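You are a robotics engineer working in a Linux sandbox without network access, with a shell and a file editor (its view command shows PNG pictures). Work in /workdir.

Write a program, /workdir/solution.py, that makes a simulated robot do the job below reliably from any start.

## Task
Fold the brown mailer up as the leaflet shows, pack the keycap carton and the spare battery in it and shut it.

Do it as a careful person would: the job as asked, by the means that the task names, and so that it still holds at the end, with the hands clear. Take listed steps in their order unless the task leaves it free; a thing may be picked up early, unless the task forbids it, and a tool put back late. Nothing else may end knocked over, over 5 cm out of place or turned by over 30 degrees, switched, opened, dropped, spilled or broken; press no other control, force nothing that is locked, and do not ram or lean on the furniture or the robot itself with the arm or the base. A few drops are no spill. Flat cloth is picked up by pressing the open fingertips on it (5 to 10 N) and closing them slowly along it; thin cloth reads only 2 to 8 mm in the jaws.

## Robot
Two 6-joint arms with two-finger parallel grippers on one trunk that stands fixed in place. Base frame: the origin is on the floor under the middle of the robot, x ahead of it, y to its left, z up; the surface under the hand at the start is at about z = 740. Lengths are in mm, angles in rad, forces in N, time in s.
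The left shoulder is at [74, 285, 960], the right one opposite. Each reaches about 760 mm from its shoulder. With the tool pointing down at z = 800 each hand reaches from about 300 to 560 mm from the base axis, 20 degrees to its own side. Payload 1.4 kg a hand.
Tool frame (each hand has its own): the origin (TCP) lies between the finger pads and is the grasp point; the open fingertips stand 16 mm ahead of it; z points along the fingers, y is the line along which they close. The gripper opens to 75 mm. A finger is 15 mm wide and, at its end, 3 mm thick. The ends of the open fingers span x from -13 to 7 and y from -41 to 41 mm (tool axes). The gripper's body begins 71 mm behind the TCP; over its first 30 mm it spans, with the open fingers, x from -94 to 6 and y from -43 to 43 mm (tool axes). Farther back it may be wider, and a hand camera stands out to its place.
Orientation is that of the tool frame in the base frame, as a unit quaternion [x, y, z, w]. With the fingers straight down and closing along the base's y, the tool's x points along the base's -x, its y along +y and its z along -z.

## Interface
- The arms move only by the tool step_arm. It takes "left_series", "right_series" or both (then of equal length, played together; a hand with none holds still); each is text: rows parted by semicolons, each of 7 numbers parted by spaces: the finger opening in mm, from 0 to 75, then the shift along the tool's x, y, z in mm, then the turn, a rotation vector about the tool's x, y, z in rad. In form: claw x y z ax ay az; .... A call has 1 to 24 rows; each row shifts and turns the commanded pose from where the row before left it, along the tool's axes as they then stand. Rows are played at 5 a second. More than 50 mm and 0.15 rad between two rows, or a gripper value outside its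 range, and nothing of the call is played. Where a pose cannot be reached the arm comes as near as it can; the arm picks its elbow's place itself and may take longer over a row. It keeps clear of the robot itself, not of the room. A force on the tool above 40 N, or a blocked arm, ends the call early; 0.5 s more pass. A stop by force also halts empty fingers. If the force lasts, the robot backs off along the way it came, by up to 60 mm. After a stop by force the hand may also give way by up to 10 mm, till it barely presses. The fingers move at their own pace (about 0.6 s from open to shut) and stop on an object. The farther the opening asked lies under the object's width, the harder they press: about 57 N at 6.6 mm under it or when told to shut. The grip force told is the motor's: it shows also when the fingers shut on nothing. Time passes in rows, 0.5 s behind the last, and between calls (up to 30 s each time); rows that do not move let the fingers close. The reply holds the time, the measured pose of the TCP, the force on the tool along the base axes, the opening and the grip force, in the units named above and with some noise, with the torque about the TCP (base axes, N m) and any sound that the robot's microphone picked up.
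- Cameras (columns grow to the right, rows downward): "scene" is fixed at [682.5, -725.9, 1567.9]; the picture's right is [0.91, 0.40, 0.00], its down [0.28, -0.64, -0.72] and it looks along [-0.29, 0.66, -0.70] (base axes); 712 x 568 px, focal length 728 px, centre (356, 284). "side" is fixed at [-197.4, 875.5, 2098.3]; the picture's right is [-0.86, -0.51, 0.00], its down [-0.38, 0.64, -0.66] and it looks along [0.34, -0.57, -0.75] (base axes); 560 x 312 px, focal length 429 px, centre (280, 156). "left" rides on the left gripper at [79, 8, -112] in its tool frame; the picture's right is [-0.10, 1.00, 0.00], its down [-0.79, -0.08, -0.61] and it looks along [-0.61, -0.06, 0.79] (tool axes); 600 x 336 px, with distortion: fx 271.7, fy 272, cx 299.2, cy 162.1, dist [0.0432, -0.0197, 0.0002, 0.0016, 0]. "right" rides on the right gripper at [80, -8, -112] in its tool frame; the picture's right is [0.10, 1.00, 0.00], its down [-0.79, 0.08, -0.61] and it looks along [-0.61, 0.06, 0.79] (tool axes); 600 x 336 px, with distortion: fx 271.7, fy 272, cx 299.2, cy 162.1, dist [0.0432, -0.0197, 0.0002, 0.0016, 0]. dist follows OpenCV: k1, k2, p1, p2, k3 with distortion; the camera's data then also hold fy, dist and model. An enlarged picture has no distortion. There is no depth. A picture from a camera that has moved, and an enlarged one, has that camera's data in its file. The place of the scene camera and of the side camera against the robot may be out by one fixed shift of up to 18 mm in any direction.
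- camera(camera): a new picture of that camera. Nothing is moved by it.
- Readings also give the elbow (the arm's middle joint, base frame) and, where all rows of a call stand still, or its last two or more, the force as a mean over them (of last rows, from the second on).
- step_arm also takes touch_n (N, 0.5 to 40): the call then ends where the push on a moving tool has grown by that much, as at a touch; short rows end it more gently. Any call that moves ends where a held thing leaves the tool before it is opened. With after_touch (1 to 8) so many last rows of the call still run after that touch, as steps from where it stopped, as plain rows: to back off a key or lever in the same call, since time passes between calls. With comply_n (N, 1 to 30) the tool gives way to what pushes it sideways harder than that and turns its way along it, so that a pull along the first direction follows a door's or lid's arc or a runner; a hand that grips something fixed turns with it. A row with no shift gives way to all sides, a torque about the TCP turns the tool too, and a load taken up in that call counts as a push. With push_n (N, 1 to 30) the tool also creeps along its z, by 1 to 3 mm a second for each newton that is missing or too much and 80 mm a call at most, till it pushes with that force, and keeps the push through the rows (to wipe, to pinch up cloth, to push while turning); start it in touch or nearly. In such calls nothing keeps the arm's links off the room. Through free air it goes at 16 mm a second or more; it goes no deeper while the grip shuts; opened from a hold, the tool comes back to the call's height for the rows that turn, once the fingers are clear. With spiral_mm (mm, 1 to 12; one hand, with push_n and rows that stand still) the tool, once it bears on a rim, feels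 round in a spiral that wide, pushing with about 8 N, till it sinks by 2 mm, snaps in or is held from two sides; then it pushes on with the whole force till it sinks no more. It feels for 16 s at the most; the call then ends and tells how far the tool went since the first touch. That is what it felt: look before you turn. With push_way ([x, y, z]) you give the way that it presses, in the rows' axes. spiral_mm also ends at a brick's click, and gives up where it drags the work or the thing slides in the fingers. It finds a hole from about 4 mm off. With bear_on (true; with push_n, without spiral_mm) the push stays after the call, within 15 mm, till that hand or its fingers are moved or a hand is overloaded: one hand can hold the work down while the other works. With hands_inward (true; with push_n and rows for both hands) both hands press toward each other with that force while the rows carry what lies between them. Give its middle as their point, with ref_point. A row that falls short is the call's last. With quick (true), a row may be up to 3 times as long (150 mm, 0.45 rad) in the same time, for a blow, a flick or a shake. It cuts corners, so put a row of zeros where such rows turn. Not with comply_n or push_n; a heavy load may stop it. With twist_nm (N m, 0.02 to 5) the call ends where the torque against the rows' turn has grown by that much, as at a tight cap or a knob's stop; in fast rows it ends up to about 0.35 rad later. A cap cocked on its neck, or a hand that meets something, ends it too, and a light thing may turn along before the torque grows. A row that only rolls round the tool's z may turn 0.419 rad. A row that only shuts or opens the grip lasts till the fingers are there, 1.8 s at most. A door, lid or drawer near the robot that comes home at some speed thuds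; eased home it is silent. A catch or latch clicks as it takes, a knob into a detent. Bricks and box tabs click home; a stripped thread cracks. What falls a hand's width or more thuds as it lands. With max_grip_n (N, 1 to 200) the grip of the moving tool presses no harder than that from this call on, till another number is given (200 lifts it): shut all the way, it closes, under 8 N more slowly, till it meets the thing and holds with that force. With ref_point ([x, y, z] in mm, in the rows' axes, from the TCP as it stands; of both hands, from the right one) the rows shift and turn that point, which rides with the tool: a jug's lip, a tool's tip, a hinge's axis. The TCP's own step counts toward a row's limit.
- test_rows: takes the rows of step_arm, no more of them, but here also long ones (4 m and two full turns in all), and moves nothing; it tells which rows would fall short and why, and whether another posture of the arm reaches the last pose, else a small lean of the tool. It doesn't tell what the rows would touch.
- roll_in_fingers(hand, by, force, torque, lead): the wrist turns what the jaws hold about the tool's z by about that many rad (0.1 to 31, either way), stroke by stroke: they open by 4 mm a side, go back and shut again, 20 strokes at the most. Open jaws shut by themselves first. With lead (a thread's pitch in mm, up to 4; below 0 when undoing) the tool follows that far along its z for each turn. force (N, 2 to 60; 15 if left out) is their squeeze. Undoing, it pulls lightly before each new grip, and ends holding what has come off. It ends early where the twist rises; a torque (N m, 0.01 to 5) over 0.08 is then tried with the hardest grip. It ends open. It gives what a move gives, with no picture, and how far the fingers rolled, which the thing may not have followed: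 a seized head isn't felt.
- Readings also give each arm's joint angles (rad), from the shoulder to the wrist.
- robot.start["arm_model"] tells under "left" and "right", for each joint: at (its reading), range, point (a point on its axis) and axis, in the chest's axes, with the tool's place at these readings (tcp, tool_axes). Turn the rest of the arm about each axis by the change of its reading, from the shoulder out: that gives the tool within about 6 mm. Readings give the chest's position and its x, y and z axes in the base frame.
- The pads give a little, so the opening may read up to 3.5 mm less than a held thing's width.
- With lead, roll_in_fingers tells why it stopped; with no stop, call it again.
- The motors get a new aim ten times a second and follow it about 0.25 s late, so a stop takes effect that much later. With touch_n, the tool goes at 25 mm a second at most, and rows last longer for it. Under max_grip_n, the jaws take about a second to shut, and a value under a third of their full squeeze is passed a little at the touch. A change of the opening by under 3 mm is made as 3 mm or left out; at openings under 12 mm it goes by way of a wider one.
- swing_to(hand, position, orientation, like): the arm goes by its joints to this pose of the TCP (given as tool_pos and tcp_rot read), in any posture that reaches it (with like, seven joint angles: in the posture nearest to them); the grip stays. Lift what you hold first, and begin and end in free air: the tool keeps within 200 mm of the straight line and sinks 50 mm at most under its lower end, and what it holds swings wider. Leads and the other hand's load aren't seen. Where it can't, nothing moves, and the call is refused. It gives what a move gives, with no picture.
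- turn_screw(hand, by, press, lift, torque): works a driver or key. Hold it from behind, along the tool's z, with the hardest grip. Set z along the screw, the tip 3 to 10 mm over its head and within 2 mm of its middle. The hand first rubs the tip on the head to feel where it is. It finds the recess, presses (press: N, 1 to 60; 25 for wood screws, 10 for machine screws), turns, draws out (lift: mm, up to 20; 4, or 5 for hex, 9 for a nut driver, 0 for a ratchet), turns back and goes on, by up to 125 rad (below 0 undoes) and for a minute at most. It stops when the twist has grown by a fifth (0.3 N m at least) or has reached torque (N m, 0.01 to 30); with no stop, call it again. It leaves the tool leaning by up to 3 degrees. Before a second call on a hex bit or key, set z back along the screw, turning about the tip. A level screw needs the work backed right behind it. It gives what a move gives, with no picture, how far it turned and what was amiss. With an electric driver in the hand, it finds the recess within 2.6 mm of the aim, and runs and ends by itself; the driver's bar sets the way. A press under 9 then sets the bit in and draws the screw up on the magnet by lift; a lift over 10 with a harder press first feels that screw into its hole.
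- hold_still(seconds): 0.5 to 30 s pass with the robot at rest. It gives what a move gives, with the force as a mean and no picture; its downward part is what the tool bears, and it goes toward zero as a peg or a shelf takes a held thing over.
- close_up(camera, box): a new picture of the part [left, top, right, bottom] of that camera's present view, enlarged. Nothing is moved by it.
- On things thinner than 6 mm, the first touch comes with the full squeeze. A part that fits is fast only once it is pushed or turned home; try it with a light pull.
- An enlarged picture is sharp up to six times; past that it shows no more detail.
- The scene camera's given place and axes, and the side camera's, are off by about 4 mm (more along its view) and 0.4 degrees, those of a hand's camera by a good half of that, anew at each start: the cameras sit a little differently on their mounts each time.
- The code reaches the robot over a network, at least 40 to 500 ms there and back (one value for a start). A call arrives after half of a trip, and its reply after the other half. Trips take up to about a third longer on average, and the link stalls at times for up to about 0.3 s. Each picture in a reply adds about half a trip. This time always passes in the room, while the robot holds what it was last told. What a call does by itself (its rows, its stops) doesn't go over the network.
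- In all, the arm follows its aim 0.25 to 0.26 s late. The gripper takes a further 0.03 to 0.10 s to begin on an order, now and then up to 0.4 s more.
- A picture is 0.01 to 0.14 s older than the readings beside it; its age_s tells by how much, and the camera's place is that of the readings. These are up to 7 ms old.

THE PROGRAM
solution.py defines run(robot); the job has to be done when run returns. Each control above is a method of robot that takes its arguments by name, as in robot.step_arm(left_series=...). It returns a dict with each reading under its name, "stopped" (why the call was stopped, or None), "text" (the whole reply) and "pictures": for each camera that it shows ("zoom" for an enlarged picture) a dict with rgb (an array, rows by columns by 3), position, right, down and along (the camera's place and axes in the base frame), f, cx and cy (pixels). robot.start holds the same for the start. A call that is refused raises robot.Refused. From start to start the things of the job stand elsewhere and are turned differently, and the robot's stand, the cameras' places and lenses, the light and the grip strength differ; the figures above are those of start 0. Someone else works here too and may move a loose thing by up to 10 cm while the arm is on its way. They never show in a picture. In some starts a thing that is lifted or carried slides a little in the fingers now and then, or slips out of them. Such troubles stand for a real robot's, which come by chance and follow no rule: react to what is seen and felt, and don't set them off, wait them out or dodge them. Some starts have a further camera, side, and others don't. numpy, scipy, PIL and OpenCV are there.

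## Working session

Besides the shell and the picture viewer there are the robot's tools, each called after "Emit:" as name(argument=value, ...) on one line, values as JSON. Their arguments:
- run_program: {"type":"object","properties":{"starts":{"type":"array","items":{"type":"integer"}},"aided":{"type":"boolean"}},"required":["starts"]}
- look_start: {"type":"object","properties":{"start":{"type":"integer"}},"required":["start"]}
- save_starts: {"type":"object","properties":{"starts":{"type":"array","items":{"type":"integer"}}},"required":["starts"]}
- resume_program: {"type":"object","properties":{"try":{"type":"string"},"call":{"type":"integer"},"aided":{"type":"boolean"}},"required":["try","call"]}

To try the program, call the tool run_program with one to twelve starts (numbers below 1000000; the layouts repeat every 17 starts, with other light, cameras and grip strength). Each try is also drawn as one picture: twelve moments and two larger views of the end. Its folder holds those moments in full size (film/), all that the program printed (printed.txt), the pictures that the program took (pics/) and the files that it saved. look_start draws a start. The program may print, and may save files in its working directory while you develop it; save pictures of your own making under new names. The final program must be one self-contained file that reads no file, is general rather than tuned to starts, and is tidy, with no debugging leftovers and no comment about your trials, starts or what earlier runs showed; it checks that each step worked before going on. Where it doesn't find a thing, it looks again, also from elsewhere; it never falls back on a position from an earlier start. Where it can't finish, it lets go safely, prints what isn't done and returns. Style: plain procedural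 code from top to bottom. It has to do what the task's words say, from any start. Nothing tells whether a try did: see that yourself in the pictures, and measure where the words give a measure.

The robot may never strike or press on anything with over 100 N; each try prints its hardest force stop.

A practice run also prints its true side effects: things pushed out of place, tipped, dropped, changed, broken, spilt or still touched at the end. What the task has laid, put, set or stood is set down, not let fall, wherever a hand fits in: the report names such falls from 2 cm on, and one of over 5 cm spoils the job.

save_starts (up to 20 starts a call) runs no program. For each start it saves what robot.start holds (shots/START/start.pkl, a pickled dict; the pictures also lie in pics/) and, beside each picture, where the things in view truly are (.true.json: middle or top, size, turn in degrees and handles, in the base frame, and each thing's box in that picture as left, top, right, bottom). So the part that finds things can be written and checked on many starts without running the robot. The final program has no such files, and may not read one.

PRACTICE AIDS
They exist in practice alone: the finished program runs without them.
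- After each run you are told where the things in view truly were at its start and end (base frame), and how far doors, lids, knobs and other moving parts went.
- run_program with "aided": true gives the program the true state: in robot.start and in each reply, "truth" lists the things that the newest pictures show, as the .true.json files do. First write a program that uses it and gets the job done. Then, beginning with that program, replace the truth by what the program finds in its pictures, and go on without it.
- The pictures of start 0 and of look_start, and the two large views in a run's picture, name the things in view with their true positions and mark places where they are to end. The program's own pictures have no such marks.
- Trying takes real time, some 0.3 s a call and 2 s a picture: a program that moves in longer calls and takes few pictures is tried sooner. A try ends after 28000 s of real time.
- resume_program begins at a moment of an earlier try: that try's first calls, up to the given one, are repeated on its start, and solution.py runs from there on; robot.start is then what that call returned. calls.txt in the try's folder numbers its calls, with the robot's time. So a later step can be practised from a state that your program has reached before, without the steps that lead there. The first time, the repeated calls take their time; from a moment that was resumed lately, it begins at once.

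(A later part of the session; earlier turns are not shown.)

```bash
cd /workdir && cat src/d_look.py && cat dev/z_debug.py && cat dev/all.txt && cat dev/mk.sh
```

```text
def photograph(camera):
    """A view from a hand's camera, or the part of the scene camera's view that holds the mailer."""
    if camera != "scene":
        return make_view(call("camera", camera=hand(camera))["pictures"][hand(camera)], hand(camera))
    wide, middle = aim_view(S["scene"], S["x"]), np.r_[S["x"][BOX:BOX + 2], TABLE + 50]
    size = np.array(wide["dark"].shape[::-1])
    half = size * min(0.5, 240 * wide["f"][0] / np.linalg.norm(middle - wide["eye"]) / size[1])
    centre = np.clip(project(wide, middle)[0], half, size - half)
    box = np.clip([centre - half, centre + half], 0, size).ravel().tolist()
    return make_view(call("close_up", camera=camera, box=box)["pictures"]["zoom"], camera)


def pose_grid(pose, shifts, turns):
    return pose + np.stack(np.meshgrid(shifts, shifts, turns), -1).reshape(-1, 3)


def carry_all(points, pose, poses):
    """The points as they ride along from pose to each of the poses."""
    (c, s), (x, y) = cos_sin(poses[:, 2:] - pose[2]), (points[:, :2] - pose[:2]).T
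    return np.dstack([poses[:, :1] + c * x - s * y, poses[:, 1:2] + s * x + c * y, points[:, 2] + 0 * c])


def search_pose(views, span, step, reach):
    """Moves the estimate to the place within span mm where the edges fit best."""
    pose, count = S["x"][BOX:BOX + 3], int(span / step)
    poses = pose_grid(pose, step * np.arange(-count, count + 1), step / 3 * np.arange(-count, count + 1))
    score = -0.1 * np.linalg.norm((poses - pose) * [1, 1, 3], axis=1)
    for view in views:
        _, points, along = visible_edges(S["x"], view["eye"])
        points, along = points[::3], along[::3]
        for yaw in np.unique(poses[:, 2]):
            these, middle = poses[:, 2] == yaw, np.r_[pose[:2], yaw]
            runs = np.diff([project(view, carry(p, pose, middle))[0] for p in (points, points + along)], axis=0)[0]
            uv, ok = project(view, carry_all(points, pose, poses[these]))
            score[these] += (evidence(view, reach)[(direction_bin(runs), *pixel(view, uv))] * ok).sum(1)
    S["x"][BOX:BOX + 3] = poses[score.argmax()]


def search_creases(views, ranges):
    """Tries each crease through its range, from the floor outward, and keeps the angle that fits best."""
    waiting = sorted(ranges, key=NAMES.index)
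    for name in waiting * 2:
        waiting = waiting[1:]
        counted = 1 - CARRIED[:, [NAMES.index(other) - 1 for other in waiting]].max(1, initial=0)
        tried, scores, x = np.arange(ranges[name][0], ranges[name][1] + 1, 3.0), [], S["x"].copy()
        for x[CREASE[name]] in tried:
            scores.append(agreement(views, x, 3)[0] @ counted)
        scores = cv2.GaussianBlur(np.array(scores), (3, 3), 0).ravel() - 0.05 * abs(tried - S["x"][CREASE[name]])
        S["x"][CREASE[name]] = tried[scores.argmax()]


def named(name):
    return name if name in CREASE else ("right " if S["side"] > 0 else "left ") + name


def angle(name):
    return S["x"][CREASE[named(name)]]


def expect(angles):
    for name, value in angles.items():
        S["x"][CREASE[named(name)]] = value


def share(views):
    """From -1 to 1: how well the views bear the estimate out."""
    total, count = agreement(views, S["x"])
    return total.sum() / (count.sum() + 20)


def suspect(ranges):
    """Notes creases that the next look has to search for, each with the range that it may be in."""
    S["ranges"].update({named(name): span for name, span in ranges.items()})


def measure(views, ranges):
    search_creases(views, {name: span for name, span in ranges.items() if name not in S["locked"]})
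    fit(views, np.r_[3, 3, 1, [0.05 if name in S["locked"] else 3 if abs(angle(name)) > 2 else 0.5 for name in CREASE]])


def glance(ranges):
    """Measures creases with the working hand's camera alone."""
    measure([photograph("work")], {named(name): span for name, span in ranges.items()})


def look():
    """Measures the mailer's pose and its creases with three cameras; searches farther where they fit badly."""
    views, believed, results = [photograph(camera) for camera in ("left", "right", "scene")], S["x"].copy(), []
    for spans in ([(24, 4, 4)], [(130, 10, 9), (12, 3, 3)]):
        S["x"] = believed.copy()
        for span in spans:
            search_pose(views, *span)
        measure(views, S["ranges"])
        results.append((share(views), S["x"].copy()))
        if results[-1][0] > 0.4:
            break
    S["x"], S["ranges"] = max(results, key=lambda result: result[0])[1], {}
    use_frame(S["x"][BOX:BOX + 3])
    return views


# ---------------------------------------------------------------- the things to be packed

ITEMS = {"battery": (70, 38, 18), "carton": (95, 50, 17)}


def item_tone(view, name):
    """How far each pixel's colour is from the table's toward the orange battery's or the green carton's, up to 1."""
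    if name not in view:
        red = cv2.GaussianBlur(view["colour"][..., 1], (0, 0), 1)
        red -= np.median(red[(view["tint"] > 0.3) & ~view["dark"]])
        view[name] = np.clip(red / 1.8 if name == "battery" else -red / 1.6, 0, 1)
    return view[name]


def item_scores(view, name, poses, base, margin):
    """For each pose and side of the thing, how much more its colour shows just inside its outline than outside."""
    length, width, height = ITEMS[name]
    out = np.repeat([EX, EY, -EX, -EY], 9, 0)
    rim = (out + cross(UP, out) * np.tile(np.linspace(-0.8, 0.8, 9), 4)[:, None]) * [length / 2, width / 2, 0]
    inner, outer = [carry_all(rim + out * d, ZERO, poses) for d in (-margin, margin)]
    hides_foot = ((view["eye"] - inner) * (outer - inner)).sum(2, keepdims=True) < 0
    tones = []
    for points in (inner, outer):
        uv, ok = project(view, points + UP * (TABLE + base + height * hides_foot), hands=False)
        tones.append(np.where(ok, sample(item_tone(view, name), uv), np.nan))
    return np.nan_to_num(tones[0] - tones[1]).reshape(-1, 4, 9).mean(2)


def fit_item(views, name, place, base=0):
    """The thing's pose near place, and how clearly its two worst opposite sides show."""
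    pose, turns = np.r_[place[:2], 0], np.arange(0, 180, 10)
    for step in (6, 2, 0.7):
        poses = pose_grid(pose, step * np.arange(-4, 5), turns)
        sides = np.array([item_scores(view, name, poses, base, max(step, 2.5)) for view in views])
        best = sides.sum((0, 2)).argmax()
        pose, turns = poses[best], step * np.arange(-3, 4) / 2
    return pose, sides[:, best].max(0).reshape(2, 2).mean(0).min()


def find_item(views, name, base=0):
    """Searches the table within reach for the thing; None where it does not show."""
    grid, votes, found = table_grid(base + 12, 5), 0, []
    for view in views:
        uv, ok = project(view, grid, hands=False)
        votes = votes + ok * (sample(item_tone(view, name), uv) > 0.85)
    votes = cv2.GaussianBlur(votes.astype(np.float32), (0, 0), 3) * (grid[..., 0] > 90) * (grid[..., 0] < 720)
    for _ in range(3):
        place = grid.reshape(-1, 3)[votes.argmax()]
        votes *= np.linalg.norm(grid - place, axis=2) > 60
        found.append(fit_item(views, name, place, base))
    pose, clarity = max(found, key=lambda candidate: candidate[1])
    return pose if clarity > 0.4 else None




# ================================================================ practice only
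import pickle, time, glob, sys, traceback
np.set_printoptions(precision=1, suppress=True, linewidth=220)
D = dict(calls=0, truth={}, looks=[], skip=None, off=None, last={})
TN = {"front wall": "front", "back wall": "back", "lid": "lid", "tuck flap": "tuck"}
for _w in ("left ", "right "): TN.update({_w + a: _w + b for a, b in (("front ear", "front ear"), ("back ear", "back ear"), ("lid wing", "wing"), ("outer wall", "outer"), ("wall top", "top"), ("inner wall", "inner"))})
SH = lambda n: n.replace("left ", "L").replace("right ", "R").replace("front ear", "fe").replace("back ear", "be")
def print(*a):
    with open("log.txt", "a") as f: f.write(" ".join(str(x) for x in a) + "\n")
_call = call
def call(control, **k):
    r = _call(control, **k); D["calls"] += 1
    if control in ("step_arm", "hold_still", "swing_to"):
        for l in r.get("text", "").split("\n"):
            if not l.startswith(("played all", "t:", "left_", "right_", "chest", "left joints", "right joints", "truth", "taken", "stops so far")): print("   #%d" % D["calls"], l[:200])
    if r.get("pictures"):
        for t in r.get("truth", []): D["truth"][t["name"]] = dict(t, n=D["calls"])
        D["pic"] = next(iter(r["pictures"].values()))
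    return r
def true_state(since):
    T = {n: t for n, t in D["truth"].items() if t["n"] > since}; b = T.get("brown mailer")
    return None if not b else np.array([*b["centre"][:2], b["yaw"]]), {TN[n[13:]]: t["now"] for n, t in T.items() if "now" in t}, b["tilt"] if b else 0
_photograph = photograph
def photograph(camera):
    v = _photograph(camera); D["shot"].append({k: v[k] for k in ("camera", "rgb", "f", "centre", "lens", "p", "R", "doubt", "q") if k in v}); return v
D["shot"] = []
def where_from(): return "%s:%d" % (sys._getframe(2).f_code.co_name, sys._getframe(2).f_lineno)
def keep(rec):
    D["looks"].append(1); rec.update(shots=D["shot"], t=S["read"]["t"], call=D["calls"], side=S["side"], truth={n: t for n, t in D["truth"].items()}, off=D["off"])
    with open("looks.pkl", "ab") as f: pickle.dump(rec, f)
_look, _glance, _measure = look, glance, measure
def measure(views, ranges): D["views"] = views; _measure(views, ranges)
def look(): return logged_look(None)
def glance(ranges): logged_look(ranges)
def where_from(n=2): return "%s:%d" % (sys._getframe(n).f_code.co_name, sys._getframe(n).f_lineno)
def logged_look(given):
    if D["skip"]: return
    n0, x0, t0 = D["calls"], S["x"].copy(), time.process_time(); D["shot"] = []; ranges = given or dict(S["ranges"])
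    _glance(given) if given else _look(); views = D["views"]; pose, A, tl = true_state(n0); x = S["x"]; s = ""
    keep(dict(kind="look", locked=set(S["locked"]), tag=where_from(3), x0=x0, x=x.copy(), doubt=S["doubt"], ranges={named(n): r for n, r in ranges.items()}, pose=pose, angles=A))
    if pose is not None:
        e = x[BOX:BOX + 3] - pose - D["off"]; e[2] = wrap(e[2]); s = "box %s moved %s err %s%s" % (x[BOX:BOX + 3].round().astype(int), (x - x0)[BOX:BOX + 3].round().astype(int), e, " TILT %.0f" % tl if tl > .6 else "")
        if FIX and np.linalg.norm(e * [1, 1, 2]) > 8:
            x[BOX:BOX + 3] -= e; s += " FIXBOX"
            if len(views) > 1: use_frame(x[BOX:BOX + 3])
    sh = share(views)
    for n, a in A.items():
        e = x[CREASE[n]] - a
        if abs(e) > 3 or abs(a - D.setdefault("last", {}).get(n, 0)) > 2 or n in map(named, ranges): s += " %s=%.0f%s" % (SH(n), a, "(%+.0f)" % e if abs(e) > 1.5 else ""); D["last"][n] = a
        if FIX and abs(e) > 8: x[CREASE[n]] = a; s += "!"
    print(" look%d #%d t%.0f %s sh%.2f %.1fs" % (len(D["looks"]) - 1, D["calls"], S["read"]["t"], where_from(3), sh, time.process_time() - t0), s)
    return views
def peek(tag, cameras=("work",), at=TIP):
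    """a picture and the true state, with no effect on the estimate"""
    n0 = D["calls"]; D["shot"] = []
    for c in cameras: photograph(c)
    pose, A, tl = true_state(n0); keep(dict(kind="peek", tag=tag, x0=S["x"].copy(), x=S["x"].copy(), doubt=S["doubt"], ranges={}, pose=pose, angles=A)); s = ""
    if pose is not None:
        e = pose + D["off"] - np.r_[S["frame"][0][:2], np.degrees(np.arctan2(S["frame"][1][1, 0], S["frame"][1][0, 0]))]; s = "box %s %+.0f%s" % ((work_axes()[:2, :2].T @ e[:2]).round().astype(int), wrap(e[2]), " TILT %.0f" % tl if tl > .6 else "")
    for n, a in A.items():
        if abs(a - D.setdefault("last", {}).get(n, 0)) > 1.5: s += " %s=%.0f" % (SH(n), a); D["last"][n] = a
    I = lambda v: " ".join("%.0f" % x for x in v)
    print("  peek%d #%d %s" % (len(D["looks"]) - 1, D["calls"], tag), s, "| H %s (%s) W %s (%s) g%.0f" % (I(where("hold")), I(pushing("hold")), I(where("work", at)), " ".join("%.1f" % x for x in pushing("work")), gap("work")))
_move = move
def move(mm=30, options={}, **ways):
    _move(mm, options, **ways); f = sys._getframe(1)
    while f.f_code.co_name in ("braced",): f = f.f_back
    if f.f_code.co_name in PEEK: peek("%s:%d" % (f.f_code.co_name, f.f_lineno), PEEK[f.f_code.co_name], ways["work"][-1]["at"] if "work" in ways else TIP)
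_anchor = anchor
def anchor():
    lag = lambda: " ".join(str((tip(h) - (lambda p, R: p + R @ TIP)(*fk(h, S["q"][h]))).round()) for h in HANDS)
    if S["adrift"]: a = lag(); _anchor(); print("   anchored", a, "->", lag())
    elif max(np.linalg.norm(tip(h) - (lambda p, R: p + R @ TIP)(*fk(h, S["q"][h]))) for h in HANDS) > 4.5: print("   lag", lag())
_fit_item = fit_item
def fit_item(views, name, place, base=0):
    D["shot"] = D["shot"][-len(views):]
    r = _fit_item(views, name, place, base); t = D["truth"].get({"battery": "spare battery", "carton": "keycap carton"}[name])
    if sys._getframe(1).f_code.co_name != "find_item":
        keep(dict(kind="item", tag=name, x=S["x"].copy(), x0=S["x"].copy(), place=place, base=base, result=r, pose=None, angles={})); D["shot"] = []
        if t: print("  item%d #%d %s" % (len(D["looks"]) - 1, D["calls"], where_from()), name, r[0], "clar %.2f" % r[1], "err", np.r_[r[0][:2] - t["centre"][:2] - D["off"][:2], wrap(r[0][2] - t["yaw"] - D["off"][2], 180)], "z %.0f tilt %.0f" % (t["centre"][2] - TABLE, t.get("tilt", 0)), "stale" if t["n"] < D["calls"] - 2 else "")
    return r
_rest = rest
def rest():
    if not D["skip"]: _rest()
def staged(f):
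    def g(*a, **k):
        key = (f.__name__ + " " + " ".join(x for x in a[:1] if isinstance(x, str)) + (" %d" % len(a[1]) if f.__name__ == "slide_mailer" else " " + a[1].__name__ if f.__name__ == "handle" else "") + (" " + "LR"[S["side"] > 0] if f.__name__ == "achieve" else "")).strip()
        if D["skip"] and D["skip"] != key: return
        if D["skip"]: D["skip"] = None; S.update(D.pop("state")); S["read"].update(S["robot"].start)
        if any(s in key for s in UNTIL): raise Trouble("stopping before " + key)
        print("== %s #%d t%.0f" % (key, D["calls"], S["read"]["t"]))
        pickle.dump((key, {k: v for k, v in S.items() if k != "robot"}, {k: D[k] for k in ("calls", "off", "truth")}), open("ck_%d.pkl" % D["calls"], "wb"))
        r = f(*a, **k)
        if f.__name__ == "survey":
            pose = true_state(-1)[0]; D["off"] = S["x"][BOX:BOX + 3] - pose; D["off"][2] = wrap(D["off"][2]); print(" box", S["x"][BOX:BOX + 3], "off", D["off"], "joints", S["x"][6:12], S["x"][24:30], "items", S["battery"], S["carton"])
        return r
    return g
survey, handle, slide_mailer, achieve = map(staged, (survey, handle, slide_mailer, achieve))
_begin = begin
def begin(robot):
    if "arm_model" in robot.start and robot.start["t"] < .1: return _begin(robot)
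    best = []
    for path in glob.glob("/workdir/runs/%03d_*/ck_*.pkl" % RESUME):
        key, state, d = pickle.load(open(path, "rb"))
        best.append((abs(state["read"]["t"] - robot.start["t"]) + sum(np.linalg.norm(np.array(robot.start[h + "_tool_pos"]) - state["read"][h + "_tool_pos"]) for h in HANDS), -d["calls"], key, state, d))
    miss, _, key, state, d = min(best, key=lambda b: b[:2]); state.setdefault("locked", set()); state.setdefault("ranges", {}); state.setdefault("adrift", True); S.update(state, robot=robot); D.update(d, skip=key, state=dict(state)); print("resumed", key, d["calls"], "miss %.1f" % miss)
_run = run
def run(robot):
    t0 = time.time()
    try: _run(robot)
    except Exception: print(traceback.format_exc())
    peek("end", ("left", "right", "scene")); print("done t%.0f calls %d real %.0f" % (S["read"]["t"], D["calls"], time.time() - t0))
PEEK={k:("work",) for k in ("catch_edge","raise_front","raise_back","fold_ears","straighten_walls","lift_side_flap","roll_side_wall","lock_side_wall","fold_wing")}; PEEK.update(fold_tuck=("left",), shut_lid=("left",))
# usage: mk.sh "FIX=1; PEEK={}; UNTIL=[]; RESUME=0"   (no argument: the plain program)
cd /workdir; cat src/*.py > solution.py
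if [ -n "$1" ]; then cat dev/z_debug.py >> solution.py; echo "FIX=1; PEEK={}; UNTIL=[]; RESUME=0; $1" >> solution.py; fi
python3 -c "import ast;ast.parse(open('solution.py').read())"; wc -l solution.py
```

```bash
cd /workdir && cat src/c_see.py
```

```text
# ---------------------------------------------------------------- seeing
# One vector S["x"] holds all that is estimated: for each arm six errors each of its foot, its joints' readings and
# its camera's mount; six of the scene camera's mount; the mailer's x, y and yaw; and the angles of its creases.

SLOT = {"left": 0, "right": 18, "scene": 36}
BOX = 42
CREASE = {name: BOX + 3 + i for i, name in enumerate(NAMES[1:])}
SIZE = BOX + 3 + len(CREASE)
FIRST_GUESS = np.r_[np.tile(np.eye(18)[4] * -0.75, 2), np.zeros(SIZE - 36)]
FIRST_DOUBT = np.array(([2, 2, 2.5, 0.2, 0.3, 0.2, 0.6, 0.35, 0.35, 2, 2, 2] + [2] * 3 + [0.15] * 3) * 2 + [12] * 3 + [0.5] * 3)
BINS = 8


def make_view(picture, camera):
    """A picture's colours as logarithms, where it shows the dark hands, its edges, and the camera's mount."""
    logs = cv2.GaussianBlur(np.log(picture["rgb"].astype(np.float32) + 8), (0, 0), 0.7)
    colour = np.dstack([logs.mean(2), 6 * (logs[..., 0] - logs[..., 1]), 4 * (logs[..., 1] - logs[..., 2])])
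    smooth = cv2.GaussianBlur(colour, (0, 0), 1.5)
    tint = smooth[..., 1] / 6 + smooth[..., 2] / 4
    dark = cv2.morphologyEx(((smooth[..., 0] < 4.45) & (tint < 0.36)).astype(np.uint8), cv2.MORPH_OPEN, np.ones((5, 5)))
    view = dict(camera=camera, rgb=picture["rgb"], colour=colour, tint=tint, dark=cv2.dilate(dark, np.ones((9, 9))) > 0,
                f=np.array([picture["f"], picture.get("fy", picture["f"])]), centre=np.array([picture["cx"], picture["cy"]]),
                lens=picture.get("dist", [0] * 5), p=np.array(picture["position"], float), doubt=0.02,
                R=np.column_stack([picture[axis] for axis in ("right", "down", "along")]))
    if camera in HANDS:
        p, R = read_pose(camera)
        view.update(q=true_joints(camera) - offsets(camera), p=R.T @ (view["p"] - p), R=R.T @ view["R"],
                    doubt=0.08 + 0.04 * np.linalg.norm(S["push"][camera]))
    return aim_view(view, S["x"])


def twist(axis, point):
    return np.radians(np.hstack([cross(point, axis), axis]))


def aim_view(view, x, own=np.zeros(6)):
    """Puts the camera where the estimate has it; notes how it moves with each of its parameters."""
    k = SLOT[view["camera"]]
    mount, p, R, twists = x[k:k + 6] + own, ZERO, np.eye(3), []
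    if view["camera"] in HANDS:
        p, R, points, axes = chain(view["camera"], view["q"] + np.radians(x[k + 6:k + 12] + own), x[k:k + 6])
        mount, twists = x[k + 12:k + 18], [np.eye(3, 6), twist(np.eye(3), points[0]), twist(axes, points)]
    view["eye"] = p + R @ (view["p"] + mount[:3])
    view["axes"] = R @ rot(np.radians(mount[3:])) @ view["R"]
    view["twists"] = np.vstack(twists + [R.T @ np.eye(3, 6), twist(R.T, view["eye"])])
    return view


def project(view, points, hands=True):
    """Pixel positions, and whether they lie in the picture and, unless hands is false, clear of the dark hands."""
    d = (points - view["eye"]) @ view["axes"]
    ahead = d[..., 2] > 0.5 * np.linalg.norm(d, axis=-1)
    x, y = np.moveaxis(d[..., :2] / np.where(ahead, d[..., 2], 1e4)[..., None], -1, 0)
    k1, k2, p1, p2, k3 = view["lens"]
    r2 = x * x + y * y
    scale = 1 + r2 * (k1 + r2 * (k2 + r2 * k3)) + 2 * (p1 * y + p2 * x)
    uv = view["centre"] + view["f"] * np.stack([x * scale + p2 * r2, y * scale + p1 * r2], -1)
    inside = (uv > 3).all(-1) & (uv < np.array(view["dark"].shape[::-1]) - 3).all(-1)
    return uv, ahead & inside & ~(hands & view["dark"][pixel(view, uv)])


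def pixel(view, uv):
    rows, columns = view["dark"].shape
    return np.clip(uv[..., 1], 0, rows - 1).astype(int), np.clip(uv[..., 0], 0, columns - 1).astype(int)


def sample(image, uv):
    flat = uv.reshape(-1, 2).astype(np.float32) - 0.5
    padded = np.vstack([flat, np.zeros((500 - len(flat) % 500, 2), np.float32)]).reshape(-1, 500, 2)
    values = cv2.remap(image, padded[..., 0], padded[..., 1], cv2.INTER_LINEAR, borderMode=cv2.BORDER_REPLICATE)
    return values.reshape(-1, *image.shape[2:])[:len(flat)].reshape(uv.shape[:-1] + image.shape[2:])


def panel_poses(x):
    poses = folded({name: x[i] for name, i in CREASE.items()}, turn(UP, x[BOX + 2]), np.array([x[BOX], x[BOX + 1], TABLE]))
    return np.array([R for R, _ in poses.values()]), np.array([p for _, p in poses.values()])


def visible_edges(x, eye):
    """The cut edges and bent creases that can be seen from eye: their panels, points and directions."""
    Q, t = panel_poses(x)
    panel, crease = RIM[:, 0].astype(int), RIM[:, 5] > 0
    local_eye = np.einsum("pji,pj->pi", Q, eye - t) - 1.5 * UP
    flat, out = np.c_[RIM[:, 1:3], 0 * panel], np.c_[RIM[:, 3:5], 0 * panel]
    sight = local_eye[panel] - flat
    near, facing = np.sign(sight[:, 2:]) * UP, (sight * out).sum(1)
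    bend = np.radians(x[BOX + 2 + panel]) * crease
    outside = (sight[:, 2] < 0) | (facing * np.sin(bend) > sight[:, 2] * np.cos(bend))
    corner = out * np.sin(bend / 2)[:, None] - UP * np.cos(bend / 2)[:, None]
    groups = [(~crease, near), (~crease & (facing > 0), -near), ((bend > 0.7) & outside, corner)]
    index = np.concatenate([np.flatnonzero(use) for use, _ in groups])
    panel, flat = panel[index], flat[index] + 1.5 * (UP + np.vstack([off[use] for use, off in groups]))
    points = np.einsum("nij,nj->ni", Q[panel], flat) + t[panel]
    rays = (points - eye) @ Q
    share = -local_eye[:, 2:] / np.where(abs(rays[..., 2]) < 1e-6, 1e-6, rays[..., 2])
    hit = np.clip(local_eye[:, None, :2] + share[..., None] * rays[..., :2] + [230.5, 130.5], 0, [459, 419]).astype(int)
    before = (share > 0) & ((1 - share) * np.linalg.norm(points - eye, axis=1) > 4) & (abs(local_eye[:, 2:] + rays[..., 2]) > 1.6)
    seen = ~(before & (FACES[np.arange(len(Q))[:, None], hit[..., 1], hit[..., 0]] > 0)).any(0)
    seen &= ~np.array(["ear" in name and x[CREASE[name.split()[0] + " inner"]] > 70 for name in NAMES])[panel] & (points[:, 2] > TABLE - 0.5)
    return panel[seen], points[seen], np.einsum("nij,nj->ni", Q[panel], cross(UP, out[index]))[seen]


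def in_picture(view, x):
    """The visible edge points that fall in the picture, with their pixels and their directions there."""
    panel, points, along = visible_edges(x, view["eye"])
    uv, ok = project(view, points)
    step = project(view, points[ok] + along[ok])[0] - uv[ok]
    return panel[ok], points[ok], uv[ok], step / (np.linalg.norm(step, axis=1)[:, None] + 1e-9)


def edge_offsets(view, uv, along, width):
    """How far across each of the model's edges the picture shows one, within about width pixels; and how surely."""
    offsets_tried = np.arange(-np.ceil(3 * width) - 1, np.ceil(3 * width) + 1.1, 0.5)
    probes = uv[:, None] + offsets_tried[:, None] * (along[:, ::-1] * [1, -1])[:, None]
    profile = sum(sample(view["colour"], probes + k * along[:, None]) for k in (-2, 0, 2)) / 3
    strength = np.linalg.norm(profile[:, 4:] - profile[:, :-4], axis=2) * ~view["dark"][pixel(view, probes[:, 2:-2])]
    strength = np.minimum(strength, 0.5) ** 2
    weight = (strength / (strength.max(1, keepdims=True) + 0.01)) ** 1.5 * np.exp(-0.5 * (offsets_tried[2:-2] / width) ** 2)
    total = weight.sum(1)
    return weight @ offsets_tried[2:-2] / (total + 1e-9), total / (total + 0.3)


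def edge_rows(view, x, width, seen_at=None):
    """The edges' misses in pixels, their weights, and how they change with the estimate."""
    panel, points, uv, along = in_picture(view, x)
    across = along[:, ::-1] * [1, -1]
    if seen_at is None:
        miss, weight = edge_offsets(view, uv, along, width)
        weight = weight / np.sqrt(1 + (2 * miss / width) ** 2)
    else:
        miss, weight = ((project(view, carry(points, x[BOX:BOX + 3], seen_at))[0] - uv) * across).sum(1), np.ones(len(uv))
    slope = np.stack([((project(view, points + 0.1 * e)[0] - uv) * across).sum(1) for e in np.eye(3)], 1) * 10
    wrench = np.hstack([slope, cross(points, slope)])
    Q, t = panel_poses(x)
    creases = [twist(Q[i] @ [out[1], -out[0], 0], Q[i] @ [*at, 1.5] + t[i]) for i, (_, at, out, _) in list(enumerate(PANELS.values()))[1:]]
    J, k = np.zeros((len(uv), SIZE)), SLOT[view["camera"]]
    J[:, k:k + len(view["twists"])] = -wrench @ view["twists"].T
    J[:, BOX:BOX + 3] = np.c_[slope[:, :2], wrench @ twist(UP, t[0])]
    J[:, BOX + 3:] = wrench @ np.array(creases).T * CARRIED[panel]
    return J, miss, weight / max(width, 2) ** 2


def carry(points, old, new):
    """Points that ride along as the mailer goes from one pose to another."""
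    return (points - [old[0], old[1], 0]) @ turn(UP, new[2] - old[2]).T + [new[0], new[1], 0]


def fit(views, doubt, widths=(3, 3, 2, 2, 1.5, 1.5, 1, 1, 1), learn=False):
    """Draws the estimate onto the pictures' edges; doubt is how far the mailer's pose and angles may be out."""
    count = SIZE + 6 * len(views)
    prior = np.diag(1 / np.r_[np.ones(BOX), doubt, np.repeat([view["doubt"] for view in views], 6)] ** 2)
    prior[:BOX, :BOX] = np.linalg.inv(S["doubt"])
    first = np.r_[S["x"], np.zeros(count - SIZE)]
    x = first.copy()
    for width in widths:
        H, pull = prior.copy(), prior @ (first - x)
        for i, view in enumerate(views):
            own, k = slice(SIZE + 6 * i, SIZE + 6 * i + 6), SLOT[view["camera"]] + 6 * (view["camera"] in HANDS)
            rows, miss, weight = edge_rows(aim_view(view, x, x[own]), x, width, view.get("seen at") if width > 4 else None)
            J = np.hstack([rows, np.zeros((len(rows), count - SIZE))])
            J[:, own] = rows[:, k:k + 6]
            H += J.T @ (J * weight[:, None])
            pull += J.T @ (weight * miss)
        x += np.linalg.solve(H, pull)
    spread = np.linalg.inv(H)
    S["x"][BOX:] = x[BOX:SIZE]
    if learn:
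        S["x"][:BOX], S["doubt"] = x[:BOX], spread[:BOX, :BOX]
    return np.sqrt(np.diag(spread))[BOX:SIZE]


def evidence(view, reach):
    """For each direction, from -1 to 1 at each pixel: does an edge run that way within reach pixels?"""
    if reach not in view:
        smooth = cv2.GaussianBlur(view["colour"], (0, 0), 0.8)
        dx, dy = cv2.Sobel(smooth, -1, 1, 0) / 8, cv2.Sobel(smooth, -1, 0, 1) / 8
        xx, xy, yy = [cv2.GaussianBlur((a * b).sum(2) * ~view["dark"], (0, 0), 1.2) for a, b in ((dx, dx), (dx, dy), (dy, dy))]
        maps = []
        for c, s in zip(*cos_sin(np.arange(BINS) * 360 / BINS)):
            lined_up = np.sqrt(np.maximum(float(c) * (yy - xx) - 2 * float(s) * xy - 0.6 * (xx + yy), 0) / 0.4)
            near = cv2.dilate(lined_up, cv2.getStructuringElement(cv2.MORPH_ELLIPSE, (2 * reach - 1,) * 2))
            maps.append(cv2.GaussianBlur(np.clip(np.log2(near / 0.025 + 1e-3), -1, 1), (0, 0), 0.5 * reach))
        view[reach] = np.array(maps)
    return view[reach]


def direction_bin(along):
    return np.round(np.arctan2(along[..., 1], along[..., 0]) / np.pi * BINS).astype(int) % BINS


def agreement(views, x, reach=2):
    """For each panel, the edge evidence along it and the number of its points in view."""
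    total, count = np.zeros(len(NAMES)), np.zeros(len(NAMES))
    for view in views:
        panel, _, uv, along = in_picture(view, x)
        total += np.bincount(panel, evidence(view, reach)[(direction_bin(along), *pixel(view, uv))], len(NAMES))
        count += np.bincount(panel, minlength=len(NAMES))
    return total, count


def top_view(view, image, grid):
    uv, ok = project(view, grid)
    return sample(image, uv), ok


def table_grid(height, cell):
    x, y = np.meshgrid(np.arange(0, 900, cell), np.arange(-750, 750, cell), indexing="ij")
    return np.dstack([x, y, np.full(x.shape, TABLE + height)])


def outline_scores(view, yaws, cell=4):
    """How well the flat blank's outline fits this picture, for each yaw and each place of its middle on the table."""
    colour, ok = top_view(view, cv2.GaussianBlur(view["colour"], (0, 0), 1), table_grid(2, cell))
    card = cv2.GaussianBlur(colour @ np.float32([-0.5, 1, -0.5]), (0, 0), 1)
    slope = np.dstack([cv2.Sobel(card, -1, 0, 1), cv2.Sobel(card, -1, 1, 0)]) / 8
    slope *= (cv2.erode(ok.astype(np.uint8), np.ones((3, 3))) / (np.linalg.norm(slope, axis=2) + 0.03))[..., None]
    blank, scores = np.pad(FACES.max(0), ((160, 0), (60, 60))).astype(np.float32), []
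    blank = cv2.resize(cv2.morphologyEx(blank, cv2.MORPH_CLOSE, np.ones((5, 5))), None, fx=1 / cell, fy=1 / cell, interpolation=cv2.INTER_AREA).T
    for yaw in yaws:
        turned = cv2.warpAffine(blank, cv2.getRotationMatrix2D((len(blank) // 2,) * 2, float(yaw), 1), blank.shape)
        edges = [cv2.Sobel(turned, -1, 0, 1) / 8, cv2.Sobel(turned, -1, 1, 0) / 8]
        scores.append(sum(cv2.filter2D(slope[..., i], -1, edges[i], borderType=cv2.BORDER_CONSTANT) for i in (0, 1)))
    return np.array(scores)


def best_pose(scores, yaws, cell=4):
    k, i, j = np.unravel_index(scores.argmax(), scores.shape)
    return np.array([i * cell, j * cell - 750, yaws[k]], float)


def find_blank(views):
    """Searches the whole table for the flat blank, and notes where each picture alone would put it."""
    yaws = np.arange(-180, 180, 4)
    total = sum(np.array([cv2.dilate(layer, np.ones((9, 9))) for layer in outline_scores(view, yaws)]) for view in views)
    S["x"][BOX:BOX + 3] = best_pose(total, yaws)
    return total.max() / total[abs(wrap(yaws - S["x"][BOX + 2])) > 20].max()


def fit_blank(views):
    """Fits the flat blank's pose, and with it what is wrong in the joints' readings and the cameras' mounts."""
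    pose, yaws = S["x"][BOX:BOX + 3], S["x"][BOX + 2] + np.arange(-10, 11, 2)
    nearby = np.linalg.norm(table_grid(0, 4)[..., :2] - pose[:2], axis=2) < 60
    for view in views:
        view["seen at"] = best_pose(outline_scores(aim_view(view, S["x"]), yaws) * nearby, yaws)
    fit(views, np.r_[50, 50, 10, np.full(len(CREASE), 0.1)], (5, 4, 4, 4, 3, 3, 3, 2, 2, 1.5, 1.5, 1, 1, 1), learn=True)
```

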